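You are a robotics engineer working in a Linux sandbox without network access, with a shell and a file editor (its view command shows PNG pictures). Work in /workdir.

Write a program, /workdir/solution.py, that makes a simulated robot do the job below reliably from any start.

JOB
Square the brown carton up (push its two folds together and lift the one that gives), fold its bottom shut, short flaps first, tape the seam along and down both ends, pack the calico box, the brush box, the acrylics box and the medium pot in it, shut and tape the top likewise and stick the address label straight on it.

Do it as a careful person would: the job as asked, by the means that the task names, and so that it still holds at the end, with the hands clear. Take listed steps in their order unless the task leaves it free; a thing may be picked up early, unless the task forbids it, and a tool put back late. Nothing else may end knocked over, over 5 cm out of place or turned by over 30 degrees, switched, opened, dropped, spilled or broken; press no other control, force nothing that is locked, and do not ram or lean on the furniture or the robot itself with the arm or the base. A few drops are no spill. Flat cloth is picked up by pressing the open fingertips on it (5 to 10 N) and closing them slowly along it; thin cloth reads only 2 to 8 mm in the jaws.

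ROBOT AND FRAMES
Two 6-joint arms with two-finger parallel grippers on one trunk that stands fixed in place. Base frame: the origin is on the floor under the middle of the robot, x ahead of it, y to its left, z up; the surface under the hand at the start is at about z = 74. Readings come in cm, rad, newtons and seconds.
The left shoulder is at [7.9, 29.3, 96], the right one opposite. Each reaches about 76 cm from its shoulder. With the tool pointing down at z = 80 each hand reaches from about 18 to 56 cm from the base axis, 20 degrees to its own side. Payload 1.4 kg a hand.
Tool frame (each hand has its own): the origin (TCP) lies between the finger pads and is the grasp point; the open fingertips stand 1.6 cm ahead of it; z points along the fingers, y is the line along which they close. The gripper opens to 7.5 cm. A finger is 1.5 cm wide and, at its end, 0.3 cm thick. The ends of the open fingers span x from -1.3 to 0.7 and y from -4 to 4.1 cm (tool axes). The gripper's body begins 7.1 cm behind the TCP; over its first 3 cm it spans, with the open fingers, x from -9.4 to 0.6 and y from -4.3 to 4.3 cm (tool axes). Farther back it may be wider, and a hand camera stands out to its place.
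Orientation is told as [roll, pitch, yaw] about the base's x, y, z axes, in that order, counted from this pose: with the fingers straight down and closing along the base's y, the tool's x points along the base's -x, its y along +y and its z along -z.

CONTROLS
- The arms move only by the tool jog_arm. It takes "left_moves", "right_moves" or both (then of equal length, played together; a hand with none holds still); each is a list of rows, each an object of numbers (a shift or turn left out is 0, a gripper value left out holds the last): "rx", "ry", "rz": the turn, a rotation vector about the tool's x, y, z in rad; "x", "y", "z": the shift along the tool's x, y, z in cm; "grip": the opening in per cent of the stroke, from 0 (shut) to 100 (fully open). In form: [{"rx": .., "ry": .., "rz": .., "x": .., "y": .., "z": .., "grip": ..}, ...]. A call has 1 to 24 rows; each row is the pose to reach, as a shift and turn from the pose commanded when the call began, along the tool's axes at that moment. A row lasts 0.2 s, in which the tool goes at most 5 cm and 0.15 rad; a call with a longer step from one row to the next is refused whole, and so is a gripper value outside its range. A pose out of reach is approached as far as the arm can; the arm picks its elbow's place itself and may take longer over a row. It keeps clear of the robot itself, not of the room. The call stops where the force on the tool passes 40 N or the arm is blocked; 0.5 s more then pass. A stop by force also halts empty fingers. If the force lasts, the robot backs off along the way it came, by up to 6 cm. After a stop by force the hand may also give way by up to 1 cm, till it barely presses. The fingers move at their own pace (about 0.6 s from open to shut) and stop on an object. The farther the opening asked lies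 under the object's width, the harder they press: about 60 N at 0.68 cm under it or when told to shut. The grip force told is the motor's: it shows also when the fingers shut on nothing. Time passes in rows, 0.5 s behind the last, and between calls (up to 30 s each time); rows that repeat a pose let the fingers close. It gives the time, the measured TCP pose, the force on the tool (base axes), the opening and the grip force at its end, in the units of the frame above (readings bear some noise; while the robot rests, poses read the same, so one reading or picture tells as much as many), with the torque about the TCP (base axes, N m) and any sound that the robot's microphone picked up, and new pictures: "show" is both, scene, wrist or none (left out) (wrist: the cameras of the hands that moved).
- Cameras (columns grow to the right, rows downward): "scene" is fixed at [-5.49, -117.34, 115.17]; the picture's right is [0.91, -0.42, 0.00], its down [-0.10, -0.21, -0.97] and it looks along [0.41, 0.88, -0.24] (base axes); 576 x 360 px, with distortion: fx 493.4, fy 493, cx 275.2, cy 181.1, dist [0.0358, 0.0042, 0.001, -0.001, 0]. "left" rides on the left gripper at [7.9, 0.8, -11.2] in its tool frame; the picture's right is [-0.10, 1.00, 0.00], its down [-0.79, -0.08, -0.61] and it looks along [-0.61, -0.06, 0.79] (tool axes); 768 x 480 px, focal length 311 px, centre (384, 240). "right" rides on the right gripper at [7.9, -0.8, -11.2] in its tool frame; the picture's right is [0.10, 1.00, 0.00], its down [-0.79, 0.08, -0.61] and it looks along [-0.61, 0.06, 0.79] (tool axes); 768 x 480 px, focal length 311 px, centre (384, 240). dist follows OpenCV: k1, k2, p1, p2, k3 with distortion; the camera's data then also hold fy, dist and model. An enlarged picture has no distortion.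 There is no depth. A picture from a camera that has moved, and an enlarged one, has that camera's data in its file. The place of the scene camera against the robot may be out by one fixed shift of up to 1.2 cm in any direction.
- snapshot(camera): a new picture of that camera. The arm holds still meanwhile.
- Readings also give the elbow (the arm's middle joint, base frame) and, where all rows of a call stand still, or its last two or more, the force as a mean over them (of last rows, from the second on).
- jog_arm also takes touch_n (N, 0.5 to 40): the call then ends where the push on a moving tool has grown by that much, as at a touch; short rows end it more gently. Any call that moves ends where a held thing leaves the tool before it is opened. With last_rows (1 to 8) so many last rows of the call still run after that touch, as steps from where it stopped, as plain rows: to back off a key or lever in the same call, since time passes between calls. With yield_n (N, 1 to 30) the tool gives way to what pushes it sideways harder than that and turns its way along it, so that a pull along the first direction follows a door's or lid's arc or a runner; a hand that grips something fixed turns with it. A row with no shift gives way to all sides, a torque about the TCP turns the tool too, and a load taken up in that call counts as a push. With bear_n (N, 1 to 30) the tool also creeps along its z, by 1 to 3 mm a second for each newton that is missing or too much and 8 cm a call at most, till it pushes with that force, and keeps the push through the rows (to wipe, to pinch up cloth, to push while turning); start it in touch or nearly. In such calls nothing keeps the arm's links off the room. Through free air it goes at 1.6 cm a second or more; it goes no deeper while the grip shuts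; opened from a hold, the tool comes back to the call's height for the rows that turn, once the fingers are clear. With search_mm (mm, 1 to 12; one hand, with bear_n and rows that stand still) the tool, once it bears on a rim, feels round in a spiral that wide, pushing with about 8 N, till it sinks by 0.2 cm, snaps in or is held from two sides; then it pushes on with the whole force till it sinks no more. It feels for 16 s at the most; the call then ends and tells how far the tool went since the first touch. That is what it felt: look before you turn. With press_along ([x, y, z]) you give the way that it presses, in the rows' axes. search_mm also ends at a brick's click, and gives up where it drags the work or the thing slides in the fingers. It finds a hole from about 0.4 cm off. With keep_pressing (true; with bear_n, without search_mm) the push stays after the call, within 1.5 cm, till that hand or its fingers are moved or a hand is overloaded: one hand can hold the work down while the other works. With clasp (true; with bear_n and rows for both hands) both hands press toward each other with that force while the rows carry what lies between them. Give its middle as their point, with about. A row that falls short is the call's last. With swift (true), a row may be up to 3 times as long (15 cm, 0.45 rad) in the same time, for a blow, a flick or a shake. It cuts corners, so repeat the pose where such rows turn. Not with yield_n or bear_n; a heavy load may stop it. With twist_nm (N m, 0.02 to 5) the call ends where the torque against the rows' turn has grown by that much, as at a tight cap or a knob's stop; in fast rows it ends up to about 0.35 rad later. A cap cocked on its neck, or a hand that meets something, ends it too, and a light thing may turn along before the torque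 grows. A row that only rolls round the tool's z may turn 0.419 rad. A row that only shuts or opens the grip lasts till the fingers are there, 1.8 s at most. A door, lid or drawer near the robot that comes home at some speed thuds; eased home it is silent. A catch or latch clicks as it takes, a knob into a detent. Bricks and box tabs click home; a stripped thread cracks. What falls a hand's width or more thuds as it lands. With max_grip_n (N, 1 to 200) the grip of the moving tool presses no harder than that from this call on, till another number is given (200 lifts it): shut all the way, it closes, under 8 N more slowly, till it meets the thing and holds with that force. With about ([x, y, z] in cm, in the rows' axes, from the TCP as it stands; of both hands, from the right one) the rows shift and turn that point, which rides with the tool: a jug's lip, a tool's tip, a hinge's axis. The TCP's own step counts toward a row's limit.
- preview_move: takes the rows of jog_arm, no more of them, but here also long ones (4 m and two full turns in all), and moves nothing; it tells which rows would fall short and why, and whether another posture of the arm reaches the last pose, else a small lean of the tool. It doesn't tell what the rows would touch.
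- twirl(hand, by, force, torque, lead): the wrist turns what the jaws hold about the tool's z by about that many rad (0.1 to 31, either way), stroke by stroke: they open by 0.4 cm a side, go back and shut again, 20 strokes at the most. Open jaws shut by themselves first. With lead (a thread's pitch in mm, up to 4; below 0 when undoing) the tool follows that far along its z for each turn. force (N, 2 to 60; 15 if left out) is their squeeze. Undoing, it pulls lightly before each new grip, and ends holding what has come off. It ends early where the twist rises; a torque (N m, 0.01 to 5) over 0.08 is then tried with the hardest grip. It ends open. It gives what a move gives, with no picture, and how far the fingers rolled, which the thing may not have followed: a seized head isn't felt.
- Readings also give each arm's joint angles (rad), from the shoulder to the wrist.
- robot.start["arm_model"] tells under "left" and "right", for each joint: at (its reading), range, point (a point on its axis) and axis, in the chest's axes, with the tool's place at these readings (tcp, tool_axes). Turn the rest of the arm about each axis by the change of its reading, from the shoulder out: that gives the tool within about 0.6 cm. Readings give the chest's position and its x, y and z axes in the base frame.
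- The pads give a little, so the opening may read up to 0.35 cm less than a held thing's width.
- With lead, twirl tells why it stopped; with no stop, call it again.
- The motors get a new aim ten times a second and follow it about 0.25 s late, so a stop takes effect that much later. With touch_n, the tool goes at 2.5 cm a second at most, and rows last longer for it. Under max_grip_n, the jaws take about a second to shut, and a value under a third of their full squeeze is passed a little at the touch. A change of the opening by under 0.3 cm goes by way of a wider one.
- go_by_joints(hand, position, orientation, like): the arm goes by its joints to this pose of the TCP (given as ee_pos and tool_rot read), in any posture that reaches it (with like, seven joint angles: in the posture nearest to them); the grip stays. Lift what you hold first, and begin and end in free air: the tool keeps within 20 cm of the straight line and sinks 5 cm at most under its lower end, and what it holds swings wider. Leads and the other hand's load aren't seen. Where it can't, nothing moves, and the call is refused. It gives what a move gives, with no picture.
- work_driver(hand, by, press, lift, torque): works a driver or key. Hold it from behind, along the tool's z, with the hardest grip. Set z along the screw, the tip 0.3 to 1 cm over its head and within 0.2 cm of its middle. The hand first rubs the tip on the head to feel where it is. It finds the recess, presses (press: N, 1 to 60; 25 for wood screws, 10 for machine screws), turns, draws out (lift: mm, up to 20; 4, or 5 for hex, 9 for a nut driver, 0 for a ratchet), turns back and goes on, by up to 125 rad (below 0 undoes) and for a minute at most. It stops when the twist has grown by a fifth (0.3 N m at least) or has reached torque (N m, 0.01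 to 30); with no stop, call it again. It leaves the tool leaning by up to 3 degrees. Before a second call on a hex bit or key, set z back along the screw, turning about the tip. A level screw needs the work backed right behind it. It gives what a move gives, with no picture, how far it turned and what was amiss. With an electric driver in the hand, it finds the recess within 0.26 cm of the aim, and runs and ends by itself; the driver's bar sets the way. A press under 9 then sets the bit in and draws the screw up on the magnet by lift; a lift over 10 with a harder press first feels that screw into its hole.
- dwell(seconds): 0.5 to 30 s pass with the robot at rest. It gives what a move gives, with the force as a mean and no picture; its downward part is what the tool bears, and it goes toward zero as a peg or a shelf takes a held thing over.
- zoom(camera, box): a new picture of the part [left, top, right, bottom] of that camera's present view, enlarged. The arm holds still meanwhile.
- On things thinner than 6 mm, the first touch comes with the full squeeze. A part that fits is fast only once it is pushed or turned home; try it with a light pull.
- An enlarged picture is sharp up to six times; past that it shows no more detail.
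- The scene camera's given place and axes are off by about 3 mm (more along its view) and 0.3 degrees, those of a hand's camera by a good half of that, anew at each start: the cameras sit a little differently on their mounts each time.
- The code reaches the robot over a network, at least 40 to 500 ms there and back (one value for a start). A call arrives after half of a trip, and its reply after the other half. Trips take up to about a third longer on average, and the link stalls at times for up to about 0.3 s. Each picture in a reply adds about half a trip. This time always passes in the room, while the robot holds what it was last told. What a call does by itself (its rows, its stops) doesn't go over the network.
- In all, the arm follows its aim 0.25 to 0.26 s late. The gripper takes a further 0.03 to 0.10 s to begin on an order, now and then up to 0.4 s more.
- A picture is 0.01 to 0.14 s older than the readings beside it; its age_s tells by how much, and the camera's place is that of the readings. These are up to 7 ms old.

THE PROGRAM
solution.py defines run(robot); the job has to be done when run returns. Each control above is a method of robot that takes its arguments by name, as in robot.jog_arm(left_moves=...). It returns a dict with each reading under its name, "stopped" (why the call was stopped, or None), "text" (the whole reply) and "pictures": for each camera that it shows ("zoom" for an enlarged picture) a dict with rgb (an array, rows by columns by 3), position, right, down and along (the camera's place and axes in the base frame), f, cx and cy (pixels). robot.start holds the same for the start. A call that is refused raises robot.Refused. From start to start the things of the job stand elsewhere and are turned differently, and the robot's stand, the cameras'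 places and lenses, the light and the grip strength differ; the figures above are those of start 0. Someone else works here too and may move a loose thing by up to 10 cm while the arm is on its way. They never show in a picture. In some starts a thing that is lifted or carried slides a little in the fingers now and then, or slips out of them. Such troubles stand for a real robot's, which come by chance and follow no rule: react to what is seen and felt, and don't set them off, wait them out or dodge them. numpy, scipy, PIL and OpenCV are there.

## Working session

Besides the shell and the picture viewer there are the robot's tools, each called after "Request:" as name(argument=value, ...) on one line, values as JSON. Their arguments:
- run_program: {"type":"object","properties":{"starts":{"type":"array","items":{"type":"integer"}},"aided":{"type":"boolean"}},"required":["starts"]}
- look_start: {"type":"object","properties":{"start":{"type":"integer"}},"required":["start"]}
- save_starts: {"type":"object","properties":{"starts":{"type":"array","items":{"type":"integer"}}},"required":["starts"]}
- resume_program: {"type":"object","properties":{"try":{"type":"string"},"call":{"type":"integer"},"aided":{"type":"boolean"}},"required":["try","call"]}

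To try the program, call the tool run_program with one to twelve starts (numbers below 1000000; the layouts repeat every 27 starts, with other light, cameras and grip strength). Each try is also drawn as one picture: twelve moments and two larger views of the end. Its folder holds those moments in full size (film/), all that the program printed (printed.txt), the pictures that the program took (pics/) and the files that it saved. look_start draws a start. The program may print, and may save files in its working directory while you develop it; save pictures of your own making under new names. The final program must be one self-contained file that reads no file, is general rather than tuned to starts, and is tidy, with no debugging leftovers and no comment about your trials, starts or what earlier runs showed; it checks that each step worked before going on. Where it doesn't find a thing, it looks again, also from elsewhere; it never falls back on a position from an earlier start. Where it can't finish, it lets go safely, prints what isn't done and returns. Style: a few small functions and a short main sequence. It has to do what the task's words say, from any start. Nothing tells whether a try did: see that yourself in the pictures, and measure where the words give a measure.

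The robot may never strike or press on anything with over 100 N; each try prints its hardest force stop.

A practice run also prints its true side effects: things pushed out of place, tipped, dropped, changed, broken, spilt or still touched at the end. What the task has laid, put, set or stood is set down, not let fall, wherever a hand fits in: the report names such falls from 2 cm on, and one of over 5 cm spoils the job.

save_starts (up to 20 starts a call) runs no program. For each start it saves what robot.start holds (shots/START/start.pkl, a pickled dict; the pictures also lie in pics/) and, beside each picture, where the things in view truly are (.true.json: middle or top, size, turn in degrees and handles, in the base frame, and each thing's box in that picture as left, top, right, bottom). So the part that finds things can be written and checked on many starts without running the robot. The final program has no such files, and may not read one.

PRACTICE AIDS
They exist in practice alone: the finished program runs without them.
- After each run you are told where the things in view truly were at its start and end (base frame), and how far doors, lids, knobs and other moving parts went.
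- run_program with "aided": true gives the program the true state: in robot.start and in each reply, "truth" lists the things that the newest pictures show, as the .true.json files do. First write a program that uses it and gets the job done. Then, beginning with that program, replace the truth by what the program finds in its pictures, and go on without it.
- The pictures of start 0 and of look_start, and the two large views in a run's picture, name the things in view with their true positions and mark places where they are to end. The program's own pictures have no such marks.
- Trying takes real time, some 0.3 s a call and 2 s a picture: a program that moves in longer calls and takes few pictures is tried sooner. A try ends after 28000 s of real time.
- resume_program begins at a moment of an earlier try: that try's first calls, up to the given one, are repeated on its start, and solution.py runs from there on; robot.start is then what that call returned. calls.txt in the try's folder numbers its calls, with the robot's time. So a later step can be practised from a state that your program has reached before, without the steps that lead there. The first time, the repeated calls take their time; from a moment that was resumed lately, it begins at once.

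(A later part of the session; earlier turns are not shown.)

```bash
cd /workdir && wc -l src/*.py && cat src/a_core.py
```

```text
   438 src/a_core.py
   163 src/b_calib.py
    20 src/c_survey.py
   144 src/d_see.py
   187 src/e_things.py
   186 src/f_bench.py
   260 src/g_square.py
   380 src/h_close.py
   137 src/i_pack.py
    39 src/j_main.py
   136 src/z_dev.py
  2090 total
import contextlib
import copy
import itertools
import re

import cv2
import numpy as np
from scipy import sparse
from scipy.optimize import least_squares
from scipy.sparse.csgraph import connected_components
from scipy.spatial.transform import Rotation

HANDS = ('left', 'right')
TABLE = 74.0

# ---------------------------------------------------------------- geometry


def turn(axis, degrees):
    """The pose that turns about x, y or z."""
    i, j = {'x': (1, 2), 'y': (2, 0), 'z': (0, 1)}[axis]
    c, s = np.cos(np.radians(degrees)), np.sin(np.radians(degrees))
    T = np.eye(4)
    T[i, i], T[i, j], T[j, i], T[j, j] = c, -s, s, c
    return T


def shift(x=0.0, y=0.0, z=0.0):
    T = np.eye(4)
    T[:3, 3] = x, y, z
    return T


def pose(position, R):
    T = shift(*position)
    T[:3, :3] = R
    return T


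def inv(T):
    return pose(-T[:3, :3].T @ T[:3, 3], T[:3, :3].T)


def apply(T, points):
    return np.asarray(points, float) @ T[:3, :3].T + T[:3, 3]


def unit(v):
    return np.asarray(v, float) / np.linalg.norm(v, axis=-1, keepdims=True)


def rotvec(R):
    return Rotation.from_matrix(R[:3, :3]).as_rotvec()


def matrix(vector):
    return cv2.Rodrigues(np.asarray(vector, float))[0]


def blend(A, B, s):
    return pose(A[:3, 3] * (1 - s) + B[:3, 3] * s, matrix(s * rotvec(B @ inv(A))) @ A[:3, :3])


def gap(A, B):
    """Distance (cm) and angle (degrees) between two poses."""
    cosine = (np.trace(A[:3, :3].T @ B[:3, :3]) - 1) / 2
    return np.linalg.norm(A[:3, 3] - B[:3, 3]), np.degrees(np.arccos(np.clip(cosine, -1, 1)))


def close(A, B, distance, angle):
    return np.all(np.less(gap(A, B), (distance, angle)))


def wrap(degrees, period=360.0):
    return (degrees + period / 2) % period - period / 2


def heading(v):
    return np.degrees(np.arctan2(v[1], v[0]))


def toward(bearing, dip):
    return (turn('z', bearing) @ turn('y', dip))[:3, 0]


def on_table(x, y, bearing):
    return shift(x, y, TABLE) @ turn('z', bearing)


def lattice(*axes):
    return np.stack(np.meshgrid(*axes, indexing='ij'), -1).reshape(-1, len(axes)).astype(float)


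# ---------------------------------------------------------------- the arms

LIMITS = np.array([[-2.583, 3.019], [-1.536, 2.059], [0.56, 3.054],
                   [-1.536, 1.536], [0.035, 3.107], [-2.059, 2.059]])
FRICTION = np.radians([0.35, 1.1, 0.96, 0.83, 0.72, 0.62])  # how far each motor trails its aim
PLAY = np.radians([0.36, 0.1, 0.06, 0.38, 0.36, 0.87])      # how far each link can trail its motor
LEAD = FRICTION + PLAY * np.tanh(FRICTION / 0.01)
STIFFNESS = np.array([8000, 8000, 8000, 1000, 1000, 1000])  # N cm per rad
TIP = np.array([-0.3, 0.0, 1.6])
EDGE = np.array([0.55, 0.0, 1.6])                           # the end of the fingers' straight edge
DOWN = turn('y', 180)
FREE = np.zeros(3)
UP = np.array([0.0, 0.0, 1.0])
PARK = {'left': [-0.3, -0.5, 1.85, 1.2, 1.57, 0], 'right': [-0.45, -0.35, 1.85, 1.2, 1.57, 0]}


def hull(width):
    """Points on the outside of a hand with its jaws so far open."""
    finger = [[x, width / 2 + y, z] for back, y, z in ((-1, 0.3, 1.6), (-2.9, 0.8, -2), (-6, 1.4, -4.5), (-9.4, 2.1, -7))
              for x in (back, back / 2, 0.6)]
    return np.r_[finger, np.multiply(finger, [1, -1, 1]), lattice((-9.4, -4.4, 0.6), (-4.4, 0, 4.4), (-7.1, -10)),
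                 lattice((5, 9.6), (-1.9, 1.9), (-10.4, -12.9)), lattice((-8, -1), (-3.5, 3.5), (-14, -19))]


class Unfinished(Exception):
    """A step of the job has not worked."""


def require(condition, trouble):
    if not condition:
        raise Unfinished(trouble)


class Arm:
    """One arm's kinematics and what is known of its state."""

    def __init__(self, hand, start):
        self.hand, self.side = hand, 1 if hand == 'right' else -1
        self.base = np.array([6.0, -30.0 * self.side, 96.0])
        self.offset, self.drift = np.zeros(6), np.zeros(3)
        self.hold(None)
        self.read(start)
        self.sent, self.astray = self.motors, False
        self.relax()
        view = start['pictures'][hand]
        axes = Rotation.from_matrix(np.array([view['right'], view['down'], view['along']]).T)
        self.camera = inv(self.fk(self.motors)) @ pose(view['position'], axes.as_matrix())
        self.grey = np.median(view['rgb'][380:450, 250:500], axis=(0, 1))   # the gripper's own colour

    def read(self, reply):
        self.motors = np.delete(reply[self.hand + '_joint angles'], 2)
        self.width = reply[self.hand + '_gripper_width']
        self.force = np.array(reply[self.hand + '_wrist_force'])

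    def hold(self, thing, grasp=None):
        self.load, self.grasp, self.tip = thing, grasp, TIP

    def check_load(self):
        thing = self.load
        if thing and np.abs(self.width - thing.widths).min() > 0.6:
            thing.values = np.r_[(self.pose @ inv(self.grasp))[:2, 3], thing.values[2]]
            self.hold(None)
            raise Unfinished(f'the {thing.name} is not in the fingers')

    def relax(self):
        """Aim at where the arm is."""
        self.aim, self.goal = self.motors, self.joints
        self.lead, self.bias, self.give = np.zeros((3, 6))
        self.push = np.zeros(3)

    def row(self, aim, width):
        step = inv(self.fk(self.sent)) @ self.fk(aim)
        row = dict(zip(('x', 'y', 'z', 'rx', 'ry', 'rz'), map(float, np.r_[step[:3, 3], rotvec(step)])))
        return row if width is None else dict(row, grip=float(np.clip(width / 0.075, 0, 100)))

    @property
    def joints(self):
        """The true joint angles: the motors', their zero errors and the gears' play."""
        return self.motors + self.offset + PLAY * np.tanh((self.motors - self.sent) / 0.01)

    @property
    def pose(self):
        return self.fk(self.joints)

    @property
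    def lag(self):
        return gap(self.pose, self.fk(self.goal))[0]

    def bracing(self, way, share=0.6):
        """Stages in which the hand stays and meets a share of the other hand's sideways push along a way."""
        return [(self.fk(self.goal), self.push * UP - [share, share, 0] * push) for _, push in way]

    def chain(self, q):
        """The tool's pose, and a point on and the direction of each joint's axis."""
        d, s = np.degrees(q), self.side
        links = [shift(*self.base + self.drift) @ turn('z', s * d[0]), shift(2) @ turn('y', d[1]),
                 shift(z=26.4) @ turn('y', d[2]), shift(-6, 0, 24.5) @ turn('y', d[3]),
                 shift(z=7.4) @ turn('x', s * (d[4] - 90)), turn('z', s * d[5])]
        frames = np.array(list(itertools.accumulate(links, np.matmul)))
        axes = frames[range(6), :3, [2, 1, 1, 1, 0, 2]] * np.array([s, 1, 1, 1, s, s])[:, None]
        return frames[5] @ shift(4.4, 0, 16.63), frames[:, :3, 3], axes

    def fk(self, q):
        return self.chain(q)[0]

    def ik(self, T):
        """Joint angles for a pose, and the room (rad) left to the nearest limit."""
        wrist = apply(T, [-4.4, 0, -16.63]) - self.base - self.drift
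        yaw = np.arctan2(wrist[1], wrist[0])
        R = (turn('z', -np.degrees(yaw)) @ T)[:3, :3]
        pitch = np.arctan2(R[0, 2], R[2, 2]) % (2 * np.pi)
        bend = -np.arcsin(np.clip(R[1, 2], -1, 1))
        roll = np.arctan2(R[1, 0], R[1, 1])
        r = np.hypot(*wrist[:2]) - 2 - 7.4 * np.sin(pitch)
        z = wrist[2] - 7.4 * np.cos(pitch)
        upper, fore, crook = 26.4, np.hypot(24.5, 6), np.arctan2(6, 24.5)
        cosine = (r * r + z * z - upper ** 2 - fore ** 2) / (2 * upper * fore)
        elbow = np.arccos(np.clip(cosine, -1, 1))
        lift = np.arctan2(r, z) - np.arctan2(fore * np.sin(elbow), upper + fore * np.cos(elbow))
        q = np.array([self.side * yaw, lift, elbow + crook, pitch - lift - elbow - crook,
                      np.pi / 2 + self.side * bend, self.side * roll])
        motors = q - self.offset
        room = min(np.min(motors - LIMITS[:, 0]), np.min(LIMITS[:, 1] - motors))
        return q, room - 3 * max(cosine - 1, 0)

    def outline(self, T, width):
        """Points on the outside of the hand, its wrist motor and the forearm at a pose."""
        _, points, axes = self.chain(self.ik(T)[0])
        spine = np.r_[[points[4] - 6.5 * self.side * axes[4]], np.linspace(points[2], points[3], 5)]
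        return np.r_[apply(T, hull(width)), np.concatenate(spine[:, None] + lattice(*[(-3, 3)] * 3))]

    def body_room(self, T):
        """How far the arm keeps from the trunk and the beam under the shoulders, truly and as its motors read."""
        x, y, z = np.r_[self.outline(T, 7.5), self.outline(self.fk(self.ik(T)[0] - self.offset), 7.5) - self.drift].T
        return min(np.hypot(x, y).min() - 7, np.hypot(np.maximum(x - 11, 0), np.maximum(z - 90, 0)).min())

    def extent(self):
        """Points on the outside of the hand and of its load, in the tool's frame."""
        return np.r_[hull(self.width), apply(inv(self.grasp), self.load.foot())] if self.load else hull(self.width)

    def vantage(self, target, distance, slope=85, bearing=None, obstacles=()):
        """The posture in which the camera sees a point from a distance, as near to that slope as it can."""
        facing = shift(*target) @ turn('z', heading(target - self.base) if bearing is None else bearing)
        sight = self.camera @ turn('x', 15) @ turn('z', -90) @ shift(z=distance)
        options = []
        for dip, roll in itertools.product(range(20, 95, 5), (0, 45, -45, 90, -90)):
            T = facing @ turn('y', 90 + dip) @ turn('z', roll) @ inv(sight)
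            q, room = self.ik(T)
            hand = apply(self.fk(self.posture(q)), hull(7.5))
            clear = min([2.5] + [thing.distance(hand) for thing in obstacles])
            options.append((300 * min(room, 0.08) + 100 * clear + 10 * min(self.body_room(T), 6) - abs(dip - slope), q))
        return max(options, key=lambda option: option[0])[1]

    def within_reach(self, T, room=0.05):
        """A pose, turned outward about the tip as far as the reach demands."""
        tip = apply(T, self.tip)
        axis = unit(np.cross(T[:3, 2], tip - self.base))
        leans = [0] if self.ik(T)[1] > room else np.arange(0, 0.9, 0.025)
        options = {lean: pose(tip, matrix(lean * axis)) @ shift(*-tip) @ T for lean in leans}
        return options[max(leans, key=lambda lean: min(self.ik(options[lean])[1], room) - 0.5 * lean)]

    def posture(self, end):
        """The joint angles nearest to a pose, or to other joint angles, within the limits."""
        return np.clip(self.ik(self.within_reach(end))[0] if np.ndim(end) == 2 else end, *LIMITS.T + self.offset)

    def route(self, end, over):
        """Postures that take the hand and its load up to a height over the table, across and down to an end."""
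        def raised(q, share=1.0):
            T, rise = self.fk(q), 0
            for _ in range(2):
                rise += max(TABLE + over - apply(self.fk(self.posture(shift(z=rise) @ T)), extent)[:, 2].min(), 0)
            return self.posture(shift(z=share * rise) @ T) if share * rise > 0 else q
        end, shares, extent = self.posture(end), (0, 0.2, 0.4, 0.7), self.extent()
        return np.array([raised(self.goal, s) for s in shares] + [raised(q) for q in np.linspace(self.goal, end, 7)]
                        + [raised(end, s) for s in shares[::-1]])

    def stages(self, way):
        """The (pose, push) pairs of a way, from the present goal on."""
        stages = [(self.fk(self.goal), self.push)]
        for stage in way if isinstance(way, list) else [way]:
            T, push = stage if isinstance(stage, tuple) else (stage, stages[-1][1])
            stages.append((T, np.array(push, float)))
        return stages

    def aim_for(self, q, push):
        """The motors' aim that takes the joints on to q against their friction."""
        self.push = push
        give = self.strain(q)
        self.lead = np.clip(self.lead + 4 * (q - self.goal) + give - self.give, -LEAD, LEAD)
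        self.goal, self.give = q, give
        aim = q - self.offset + self.lead + self.bias + give
        return np.clip(aim, LIMITS[:, 0] + 0.01, LIMITS[:, 1] - 0.01)

    def strain(self, q):
        """How far the soft joints give under the load and under the push that the tip is to exert."""
        T, points, axes = self.chain(q)
        torques = np.cross(axes, apply(T, self.tip) - points) @ self.push
        if self.load:
            middle = apply(T @ inv(self.grasp), self.load.solids[-1].mean(0))
            torques += np.cross(axes, middle - points)[:, 2] * self.load.weight
        return torques / STIFFNESS

    def felt(self):
        """The push that the tip exerts, told by how far the joints are off their aims."""
        T, points, axes = self.chain(self.joints)
        give = np.cross(axes, apply(T, self.tip) - points) / STIFFNESS[:, None]
        extra = self.sent - self.motors - self.strain(self.joints) - self.lead * FRICTION / LEAD
        return self.push + np.linalg.lstsq(give / FRICTION[:, None], extra / FRICTION, rcond=None)[0]


class Rig:
    """Moves the hands along paths of true poses and takes pictures."""

    def __init__(self, robot):
        self.robot = robot
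        self.arms = {hand: Arm(hand, robot.start) for hand in HANDS}
        self.left, self.right = self.arms['left'], self.arms['right']
        self.reply = robot.start

    def free_arms(self):
        return [arm for arm in self.arms.values() if not (arm.load or arm.push.any())]

    def play(self, aims, grips=None, **options):
        """Run rows of motor aims, with jaw widths spread over them."""
        count = max(map(len, aims.values()))
        rows = [{hand: [aims[hand][i] if hand in aims else arm.aim, None] for hand, arm in self.arms.items()}
                for i in range(count)]
        for hand, widths in (grips or {}).items():
            widths = np.atleast_1d(widths)
            for row, s in zip(rows, np.linspace(0, 1, count)):
                row[hand][1] = np.interp(s, np.linspace(0, 1, len(widths)), widths)
        for hand, arm in self.arms.items():
            arm.aim = rows[-1][hand][0]
        interruptions = 0
        while rows:
            rows = self.subdivide(self.subdivide(rows))
            hands = [hand for hand, arm in self.arms.items() if hand in aims or np.any(arm.sent != arm.aim)]
            stopped = self.send(rows[:24], hands, **options)
            done, short = re.search(r'row (\d+)', stopped), re.search(r'short by (\d+\.?\d*)', stopped)
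            rows = rows[min(int(done[1]) if done else 24, len(rows)) - ('left the tool' in stopped):]
            interruptions += np.clip(float(short[1]) / 3, 0.3, 1) ** 2 if short else bool(stopped) + 3 * ('force' in stopped)
            strained = 'blocked' in stopped and (len(self.free_arms()) < 2 or 'blocked (' not in stopped)
            require(interruptions < 10 and (strained or re.search('^$|left the tool|out of reach|force', stopped)), stopped)

    def send(self, rows, hands, **options):
        """Run rows in one call; tells what cut them short, if anything did."""
        moves = {hand + '_moves': [self.arms[hand].row(*row[hand]) for row in rows] for hand in hands}
        self.reply = self.robot.jog_arm(**moves, **options)
        stopped, short = self.reply['stopped'], re.findall('out of reach.*', self.reply['text'])
        for hand, arm in self.arms.items():
            arm.read(self.reply)
            arm.sent = arm.motors if stopped else rows[-1][hand][0]
            arm.astray = not stopped and (arm.astray or short and hand in hands)
            if arm.astray:
                self.anchor(arm)
        for arm in self.arms.values():
            arm.check_load()
        return stopped or ' '.join(short)

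    def anchor(self, arm):
        """Rows that fall short leave the commanded pose unknown: make it the measured one."""
        arm.sent = arm.motors + arm.give + arm.lead / 2
        position, orientation, like = (self.reply[arm.hand + key] for key in ('_ee_pos', '_tool_rot', '_joint angles'))
        with contextlib.suppress(self.robot.Refused):
            self.robot.go_by_joints(hand=arm.hand, position=position, orientation=orientation, like=like)
            arm.sent, arm.astray = arm.motors, False

    def subdivide(self, rows):
        """Split rows that are longer than the controller allows."""
        short, last = [], {hand: arm.sent for hand, arm in self.arms.items()}
        for row in rows:
            gaps = [gap(arm.fk(last[hand]), arm.fk(row[hand][0])) for hand, arm in self.arms.items()]
            n = int(np.max(np.array(gaps) / [4.6, 7.9])) + 1
            short += [{hand: [q + (last[hand] - q) * i / n, width] for hand, (q, width) in row.items()}
                      for i in reversed(range(n))]
            last = {hand: row[hand][0] for hand in row}
        return short

    def run_joints(self, paths, grips=None, hold=1, **options):
        aims = {hand: [self.arms[hand].aim_for(*step) for step in path] for hand, path in paths.items()}
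        self.play({hand: a + a[-1:] * hold for hand, a in aims.items()}, grips, **options)

    def move(self, left=None, right=None, speed=15.0, **options):
        """Straight moves through a stage or a list of stages; two lists run in step.

        A stage is a pose, or a pose and the push that the tip is to exert there."""
        ways = {hand: self.arms[hand].stages(way) for hand, way in zip(HANDS, (left, right)) if way is not None}
        paths = {hand: [] for hand in ways}
        for k in range(1, max(map(len, ways.values()))):
            legs = {hand: way[k - 1] + way[k] for hand, way in ways.items()}
            sizes = np.array([(*gap(A, B), np.linalg.norm(b - a)) for A, a, B, b in legs.values()])
            n = int(np.max(sizes / [0.2 * speed, min(7.0, 0.8 * speed), 2.1])) + 1
            for (hand, (A, a, B, b)), s in itertools.product(legs.items(), np.arange(1, n + 1) / n):
                paths[hand].append((self.arms[hand].posture(blend(A, B, s)), a + s * (b - a)))
        self.run_joints(paths, **options)

    def swing(self, left=None, right=None, over=0.0, **options):
        """Moves by the joints to poses or joint angles, keeping so high over the table on the way."""
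        routes = {hand: self.arms[hand].route(end, over) for hand, end in zip(HANDS, (left, right)) if end is not None}
        steps = {hand: np.abs(np.diff(route, axis=0)).max(1) for hand, route in routes.items()}
        gone = {hand: np.r_[0, np.cumsum(step + np.minimum(step, 0.04))] for hand, step in steps.items()}
        count = max(int(gone[hand][-1] / (0.12 if self.arms[hand].load else 0.22)) for hand in routes) + 3
        shares = np.sin(np.linspace(0, np.pi / 2, count)[1:]) ** 2
        paths = {hand: np.transpose([np.interp(shares * gone[hand][-1], gone[hand], joint) for joint in route.T])
                 for hand, route in routes.items()}
        for hand in paths:
            self.arms[hand].bias = np.zeros(6)
        self.run_joints({hand: [(q, FREE) for q in path] for hand, path in paths.items()}, **options)

    def settle(self, *hands, within=0.2, tries=3):
        """Correct what friction and load leave between the hands and their goals."""
        for _ in range(tries):
            aims = {}
            for hand in hands:
                arm = self.arms[hand]
                distance, angle = gap(arm.pose, arm.fk(arm.goal))
                if distance > within or angle > 6 * within:
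                    miss = arm.goal - arm.joints
                    least = np.where(miss * arm.lead > 0, 0.002, 0.004)
                    miss[(np.abs(miss) < least) | (np.abs(arm.aim[:, None] - LIMITS).min(1) < 0.011)] = 0
                    arm.lead = np.where(miss * arm.lead < 0.8 * np.abs(miss) * LEAD, 0.8 * np.sign(miss) * LEAD, arm.lead)
                    arm.bias = arm.bias + 0.8 * miss
                    aims[hand] = [arm.aim_for(arm.goal, arm.push)] * 2
            if not aims:
                return
            self.play(aims)

    def grip(self, force=200, **widths):
        self.play({hand: [self.arms[hand].aim] * 2 for hand in widths}, widths, max_grip_n=force)

    def look(self, hand):
        """A picture from a hand's camera, with the other hand masked where it presses on something."""
        view = View(self.robot.snapshot(camera=hand)['pictures'][hand], self.arms.get(hand))
        for arm in self.arms.values():
            if arm.push.any():
                points = hull(arm.width)
                paint(view.free, view.project(apply(arm.pose, points[points[:, 0] < 1])), 0)
        return view


def hand_at(point, along, camera_side, own=TIP):
    """The tool pose with its own point at a point, the fingers along one way and the camera on another side."""
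    z = unit(along)
    y = unit(np.cross(z, camera_side))
    return pose(point, np.c_[np.cross(y, z), y, z]) @ shift(*-np.asarray(own))
```

```bash
cd /workdir && cat src/e_things.py
```

```text
# ---------------------------------------------------------------- the things of the job

class Thing:
    """A rigid thing on the table: the prisms that show its colours, and its x, y and bearing."""
    weight, grip_force, slack = 1.0, 30, 1.6

    def __init__(self, name, colours, solids, symmetry=180, values=(45, -15, 0)):
        self.name, self.colours, self.solids, self.symmetry = name, colours, solids, symmetry
        self.size = np.r_[np.ptp(solids[0], axis=0)[:2], solids[0][:, 2].max()]
        self.values, self.widths = np.array(values, float), self.size[1:] - 0.1

    @property
    def pose(self):
        return on_table(*self.values[:3])

    def shape(self, values):
        return [apply(on_table(*values), solid) for solid in self.solids]

    def bulk(self):
        return self.solids

    def foot(self):
        return np.concatenate([lattice(*np.linspace(s.min(0), s.max(0), 7).T[:2], [0]) for s in self.bulk()])

    def distance(self, points):
        local = apply(inv(self.pose), points)
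        return min(np.maximum(s.min(0) - 9 * UP - local, local - s.max(0)).max(-1).min() for s in self.bulk())

    def grasp(self, bearing=0, along=0, lean=0, side=0):
        """The tool's pose in the thing's frame."""
        tips = turn('z', bearing) @ shift(along, 0, max(self.size[2] - 2.7, 0.6))
        return tips @ turn('x', side) @ turn('y', lean) @ DOWN @ shift(*-TIP)

    def styles(self):
        """The ways to grasp it, each with how awkward it is."""
        slack = min(self.size[0] / 2 - 2.2, 5)
        options = itertools.product(range(0, 360, max(self.symmetry, 20)), {slack * k / 2 for k in range(-2, 3)},
                                    range(-30, 31, 10), (0, -12, 12))
        return {style: np.abs(style) @ [0, 0.4, 0.07, 0.2] for style in options}

    def find(self, views, reach, least=0.6):
        """Search so far round its last place; tells whether it is there."""
        levels = {z for solid in self.solids for z in solid[:, 2]}
        slices = [(z, [solid[solid[:, 2] == z] for solid in self.solids if z in solid[:, 2]]) for z in levels]
        bearings = self.values[2] + wrap(np.arange(0, self.symmetry, 6), self.symmetry)
        colours = self.colours + ['card'] * (reach < 6 and 'cream' in self.colours)   # cream in the hand's shadow
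        guesses = self.values, np.array(spot(views, colours, slices, self.values, reach, bearings))
        return self.accept([fit(views[-4:], colours, self.shape, guess, np.array([1, 1, 6]), 0.6)
                            for guess in guesses], least)

    def stays(self, view):
        """Whether a close view, which shows only a part of it, still has it in its place."""
        twin = copy.copy(self)
        return twin.find([view], 5, 0.36) and close(self.pose, twin.pose, 2, 12)

    def accept(self, fits, least=0.6):
        self.hunch, support = max(fits, key=lambda found: found[1])
        if support > least:
            self.values = self.hunch
        return support > least


class Gun(Thing):
    ROLLER = np.array([14.15, -5.05, 2.75])
    weight, grip_force, slack = 4.0, 200, 3.6

    def __init__(self):
        super().__init__('tape gun', ['red'], [block((-15.35, -3.4), (-2.8, -0.6), (1.1, 4.7)),
                                              drum(3.7, 1.0, 3.6, (5.2, 5.4))], 360, (55, -45, 0))
        self.widths = 2.3

    def bulk(self):
        return [self.solids[0], drum(3.7, 1.0, 5.3, (0, 5.8)), block((6, 15.4), (-6.3, -1), (0, 5.4))]

    def grasp(self, bearing=0, along=0, lean=0, side=0):
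        return shift(along - 5.5, -1.7, 2.6) @ turn('y', -lean) @ turn('z', bearing) @ DOWN

    def styles(self):
        return {(0, along, lean): abs(lean - 30) / 15 - along for along in (-0.5, -2, -4) for lean in range(20, 51, 5)}

    @staticmethod
    def swivelled(place, by):
        """Its place after a turn about its heavy end."""
        return np.r_[apply(on_table(*place) @ shift(4) @ turn('z', by), [-4, 0, 0])[:2], place[2] + by]


class Label(Thing):
    def __init__(self):
        super().__init__('address label', ['white'], [block((-4.5, 4.5), (-3, 3), (7.42, 7.52))])

    def bulk(self):
        return self.solids + [block((-2.1, 9.7), (-6, 6), (0, 7.5))]


FAR, LEFT, NEAR, RIGHT = range(4)
FLAT, BOTTOM_UP, ON_ITS_SIDE, UPRIGHT, TIPPED_OVER = range(5)


class Carton(Thing):
    """The carton: x, y and bearing of its middle, then its form: the angles of its walls and four flaps, its stance.

    Its x runs along its length, away from the left arm. The four flaps are the bottom's till that is turned down."""

    def __init__(self):
        self.name, self.colours = 'carton', ['card', 'tape']
        self.jammed = False   # whether a short flap has met a long one
        self.creased = None   # the stance in which all four flaps have been bent in
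        self.values = np.r_[45.0, -20.0, -90.0, 2.0, np.zeros(4), FLAT]

    @property
    def flaps(self):
        return self.values[4:8]

    @property
    def stance(self):
        return round(self.values[8])

    @property
    def mouth(self):
        """The frame between the long flaps' upper hinges."""
        return self.body(self.values) @ shift(z=4.8)

    def body(self, values):
        """The frame in the middle of the walls, with its z toward the four flaps."""
        stance = round(values[8])
        height = {BOTTOM_UP: 12.4, UPRIGHT: 5.15}.get(stance, 0.35 + 7.5 * np.sin(np.radians(values[3])))
        return on_table(*values[:3]) @ shift(z=height) @ turn('x', (90, 0, 90, 0, -90)[stance])

    def axle(self, offset):
        """A level frame along its length, so far off the middle of its walls."""
        return pose(self.body(self.values)[:3, 3], self.pose[:3, :3]) @ shift(*offset)

    def form_in(self, stance):
        """Its form once it is turned into a stance."""
        if self.stance in (FLAT, stance):
            return *self.values[3:8], stance
        return 90, *[90 * (stance == BOTTOM_UP)] * 4, stance

    def forms(self):
        """The forms that it may have after a mishap."""
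        if self.stance == FLAT:
            return [(walls, 0, 0, 0, 0, FLAT) for walls in (2, 25, 50, 75, 105)]
        flaps = (0, 0, 0, 0), (62, 0, 0, 0), (62, 0, 50, 0), (85, 0, 85, 30), (87, 36, 87, 50)
        if self.creased == self.stance:
            flaps = (87, 48, 87, 52), (90, 90, 90, 90)
        return [(self.values[3], *angles, self.stance) for angles in flaps if self.stance % 2]

    def shape(self, values):
        across, solids, others = 7.5 * toward(values[3], 0), [], 90 * (round(values[8]) > BOTTOM_UP)
        for side, middle in enumerate(([11, 0, 0], across, [-11, 0, 0], -across)):
            half, rim, bearing = (11, 4.8, 90 * side) if side % 2 else (7.5, 4.45, values[3] + 90 * side - 90)
            wall = self.body(values) @ shift(*middle) @ turn('z', bearing)
            solids.append(apply(wall, block((0, 0.35), (-half, half), (-rim, rim))))
            for end, angle in ((0, values[4 + side]), (180, others)):
                hinge = wall @ turn('x', end) @ shift(z=rim) @ turn('y', -angle)
                solids.append(apply(hinge, block((0, 0.35), (0.3 - half, half - 0.3), (0, 7.5))))
        return solids

    def bulk(self):
        length, width = np.abs(7.5 * toward(self.values[3], 0)[:2]) + (11.35, 0.35)
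        if self.stance % 2 == 0:
            return [block((-length, length), (-12.3, 12.3), (0, 2 * width))]
        top = self.mouth[2, 3] - TABLE + max(7.5 * np.cos(np.radians(self.flaps)).max(), 0.35)
        return [block((-length, length), (-width, width), (0, top))]

    def find(self, views, reach, forms=()):
        """Search round its last place, in its last form and in others."""
        doubt = (3, 8) if self.stance % 2 else (8, 0.1)
        spread = np.r_[1.5, 1.5, 6, np.repeat(doubt, (1, 4)), 0.1]
        bearings, fits = self.values[2] + np.arange(-3, 3.1, 0.4) * min(reach, 15), []
        for form in (self.values[3:], *forms):
            parts = np.array(self.shape(np.r_[0, 0, 0, form])) - TABLE * UP
            place = spot(views if form[0] < 12 else views[-1:], self.colours, [(parts[..., 2].mean(), parts)],
                         self.values, reach, bearings)
            for blur in (1.8, 0.9):
                fits.append(fit(views[-4:], self.colours, self.shape, np.r_[place, form], spread, blur))
                place = fits[-1][0][:3]
        return self.accept(fits)


def goods():
    return [Thing('calico box', ['cream', 'white'], [block((-8.5, 8.5), (-2, 2), (3.5, 3.6))]),
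            Thing('brush box', ['red'], [block((-8.25, 8.25), (-1.5, 1.5), (0, 2))]),
            Thing('acrylics box', ['blue'], [block((-5, 5), (-2.6, 2.6), (0, 3.4))]),
            Thing('medium pot', ['green'], [drum(0, 0, 2.2, (0, 3.8))], 6)]
```

```bash
cd /workdir && cat src/f_bench.py
```

```text
# ---------------------------------------------------------------- the bench: looking, finding room and carrying

class Bench:
    """The things on the table, and where there is room between them."""
    CORNER = np.array([0, -90, TABLE])

    def __init__(self, rig):
        views = survey(rig)
        self.rig, self.carton, self.gun, self.label, self.goods = rig, Carton(), Gun(), Label(), goods()
        self.things = [self.carton, self.gun, self.label] + self.goods
        for thing in [thing for thing in self.things if not thing.find(views, 50)]:
            self.locate(thing)
        self.gun_place = self.gun.values.copy()
        votes, seen = chart(views, ['table'], shift(*self.CORNER), (100, 150), 1)
        self.bare = np.uint8(votes > 0.3 * seen + 0.2)
        for thing in self.things:
            paint(self.bare, (apply(thing.pose, thing.foot()) - self.CORNER)[:, :2], 1)
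        self.bare = cv2.erode(cv2.dilate(cv2.medianBlur(self.bare, 3), np.ones((13, 13))), np.ones((15, 15)))

    @property
    def stand(self):
        """Where the carton is to stand; its low top needs more room from the robot's body than its bottom."""
        return self.site + 2 * toward(self.site[2], 0) * (self.carton.stance > BOTTOM_UP)

    def travel(self, left=None, right=None, jaws=(None, None)):
        """Take the hands over all things to poses or postures, and set their jaws on the way."""
        top = max(solid[:, 2].max() for thing in self.things for solid in thing.bulk())
        grips = {hand: np.repeat([arm.width, width], 2)
                 for (hand, arm), width in zip(self.rig.arms.items(), jaws) if width is not None}
        self.rig.swing(left, right, over=top + 2.5, grips=grips, hold=3)

    def visit(self, arm, end, width=7.5):
        """Take one hand somewhere, and the other out of its way."""
        ends = {other.hand: PARK[other.hand] for other in self.rig.free_arms()}
        self.travel(**{**ends, arm.hand: end}, jaws=[width if hand == arm.hand else None for hand in HANDS])

    def look_at(self, arm, *vantage):
        self.visit(arm, arm.vantage(*vantage, obstacles=self.things))
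        self.view = self.rig.look(arm.hand)
        return self.view

    def locate(self, thing, *forms, looks=1, first=None):
        """Look at a thing; where it is not seen, look again from elsewhere, and then at what was most like it."""
        thing.hunch, expected = thing.values, thing.pose
        for reaches in ((12, 20, 50), (50, 50)):
            target, views = np.r_[thing.hunch[:2], TABLE + 0.7 * thing.bulk()[0][:, 2].max()], []
            arms = sorted(self.rig.free_arms(), key=lambda arm: (arm is not first) * np.linalg.norm(arm.base - target))
            for k, reach in enumerate(reaches):
                back = k + 2 * (self.rig.right not in arms)
                views.append(self.look_at(arms[-(k % 2)], target, (36, 42, 46, 48, 46)[back], (60, 50, 40, 45, 30)[back]))
                if any(thing.find(views[skipped:], reach, *forms) for skipped in range(len(views) - looks + 1)):
                    return thing.pose if close(expected, thing.pose, 13, 181) else self.locate(thing, *forms)
        raise Unfinished(f'the {thing.name} is not to be found')

    def clearance(self, points, ignored):
        return min(thing.distance(points) for thing in self.others(ignored))

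    def others(self, thing):
        return [other for other in self.things if other is not thing]

    def places(self, thing, wish, turns, others, margin=1.5, reach=30):
        """Places on the bare table that keep clear of others, the nearest to the wished one first."""
        steps = np.arange(-reach, reach + 1, 1.5)
        changes, foot = lattice(steps, steps, turns), thing.foot()
        for values in wish + changes[np.argsort(np.linalg.norm(changes * [1, 1, 0.15], axis=1))]:
            points = apply(on_table(*values), foot)
            columns, rows = np.clip((points - self.CORNER)[:, :2].round(), 0, [99, 149]).astype(int).T
            if self.bare[rows, columns].all() and all(other.distance(points) > margin for other in others):
                yield values

    def holds(self, thing, T, arms, styles):
        """The arms and styles of grasp that can take a thing at a pose, best first, each with its cost."""
        options = []
        for arm, (style, cost) in itertools.product(arms, styles.items()):
            tool = T @ thing.grasp(*style)
            if reaches(arm, tool):
                hand = np.r_[arm.outline(tool, thing.size[1] + thing.slack), apply(tool, hull(7.5) - 9 * UP)]
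                room = min(self.clearance(hand, thing), self.carton.distance(hand) - 0.8)
                cost += 8 * max(1 - room, 0) + max(6.5 - arm.body_room(tool), 0) + 0.2 * abs(arm.ik(tool)[0][5])
                options.append((cost, arm, style))
        return sorted(options, key=lambda option: option[0])

    def plan(self, thing, places):
        """An arm and a grasp that take a thing to one of the first places, or None."""
        options = self.holds(thing, thing.pose, self.rig.free_arms(), thing.styles())
        options = [(arm, thing.grasp(*style)) for cost, arm, style in options if cost < options[0][0] + 4][:60]
        for place in itertools.islice(places, 400):
            for arm, grasp in options:
                T = on_table(*place) @ grasp
                if reaches(arm, T, 6.5) and self.clearance(arm.outline(T, thing.size[1] + 2), thing) > 1.2:
                    return arm, grasp, place
        return None


def reaches(arm, T, room=4.5):
    farther = shift(*toward(heading(T[:3, 3] - arm.base), 0) + 4 * UP)
    return (arm.ik(T)[1] > 0.05 and arm.ik(farther @ T)[1] > -0.03
            and all(arm.body_room(T @ shift(z=-back)) > room for back in (0, 9)))


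def take(bench, thing, arm, grasp):
    """Grip a thing, watching it on the way down."""
    rig, hand, expected, moved = bench.rig, arm.hand, thing.pose, f'the {thing.name} is no longer where it was'
    width = thing.size[1] + thing.slack
    grasp = shift(z=max(0.5 - apply(grasp, hull(width))[:, 2].min(), 0)) @ grasp
    bench.visit(arm, arm.within_reach(expected @ grasp @ shift(z=-9), 0.2))
    require(thing.find([rig.look(hand)], 4, 0.45) and close(expected, thing.pose, 3, 12), moved)
    rig.move(**{hand: thing.pose @ grasp @ shift(z=-4)}, grips={hand: width}, hold=2)
    rig.settle(hand, tries=2)
    require(thing is bench.gun or thing.stays(rig.look(hand)), moved)
    rig.move(**{hand: thing.pose @ grasp}, speed=5)
    rig.settle(hand, within=0.35, tries=1)
    rig.grip(thing.grip_force, **{hand: 0})
    arm.hold(thing, shift(z=arm.pose[2, 3] - TABLE - grasp[2, 3]) @ grasp)
    arm.check_load()


def lift_off(arm, height):
    """The way that eases a hand's push and raises it."""
    return [(shift(z=z) @ arm.fk(arm.goal), FREE) for z in (0, height)]


def let_go(rig, arm, slack):
    width = arm.load.size[1] + slack
    arm.hold(None)
    rig.move(**{arm.hand: (arm.fk(arm.goal), FREE)}, grips={arm.hand: [0, 0, width, width]}, hold=4)
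    rig.move(**{arm.hand: lift_off(arm, 5)}, hold=0)


def put_down(bench, arm, place):
    """Carry the held thing to a place on the table, as low as the other things allow."""
    rig, thing, T = bench.rig, arm.load, on_table(*place) @ arm.grasp
    for lift in (3, 5.5, 7.5, 10, 14, 20):
        if all(bench.clearance(apply(arm.fk(q), arm.extent()), thing) > 1.6 for q in arm.route(T, lift)[4:-4]):
            break
    rig.swing(**{arm.hand: shift(z=3) @ T}, over=lift)
    rig.move(**{arm.hand: [shift(z=0.8) @ T, shift(z=0.2) @ T, (T, -(0.5 + 0.7 * thing.weight) * UP)]}, speed=8)
    require(place is thing.values or arm.pose[2, 3] < T[2, 3] + 0.9, f'the {thing.name} does not come down')
    let_go(rig, arm, 2)
    thing.values = np.array(place)


def carry(bench, thing, places):
    """Carry a thing to the first of some places that a hand can serve; tells whether there was one."""
    if plan := bench.plan(thing, places):
        arm, grasp, place = plan
        take(bench, thing, arm, grasp)
        put_down(bench, arm, place)
        bench.locate(thing)
    return bool(plan)


def set_aside(bench, thing, kept):
    """Move a thing out of some spaces, toward the left arm."""
    bench.locate(thing)
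    wish = np.r_[thing.values[:2] + 8 * unit(bench.rig.left.base[:2] - thing.values[:2]), thing.values[2]]
    require(carry(bench, thing, bench.places(thing, wish, range(-90, 91, 15), kept + bench.others(thing), 2)),
            f'the {thing.name} cannot be moved out of the way')


def free_hands(bench):
    """Draw the empty hands back and park them, then put down what is held where it came from."""
    rig = bench.rig

    def relax():
        rig.left.relax()
        rig.right.relax()

    def draw_back():
        rig.move(**{arm.hand: [arm.pose] * 4 + [shift(z=1) @ arm.pose @ shift(z=-3)] for arm in rig.free_arms()},
                 grips={arm.hand: arm.width + 1.2 for arm in rig.free_arms()}, speed=6)

    def park():
        bench.travel(**{arm.hand: PARK[arm.hand] for arm in rig.free_arms()})

    def lay_down():
        for arm in rig.arms.values():
            if arm.load:
                put_down(bench, arm, arm.load.values)
    for step in (relax, draw_back, park, lay_down, lay_down, park):
        try:
            step()
        except Unfinished:
            relax()
```

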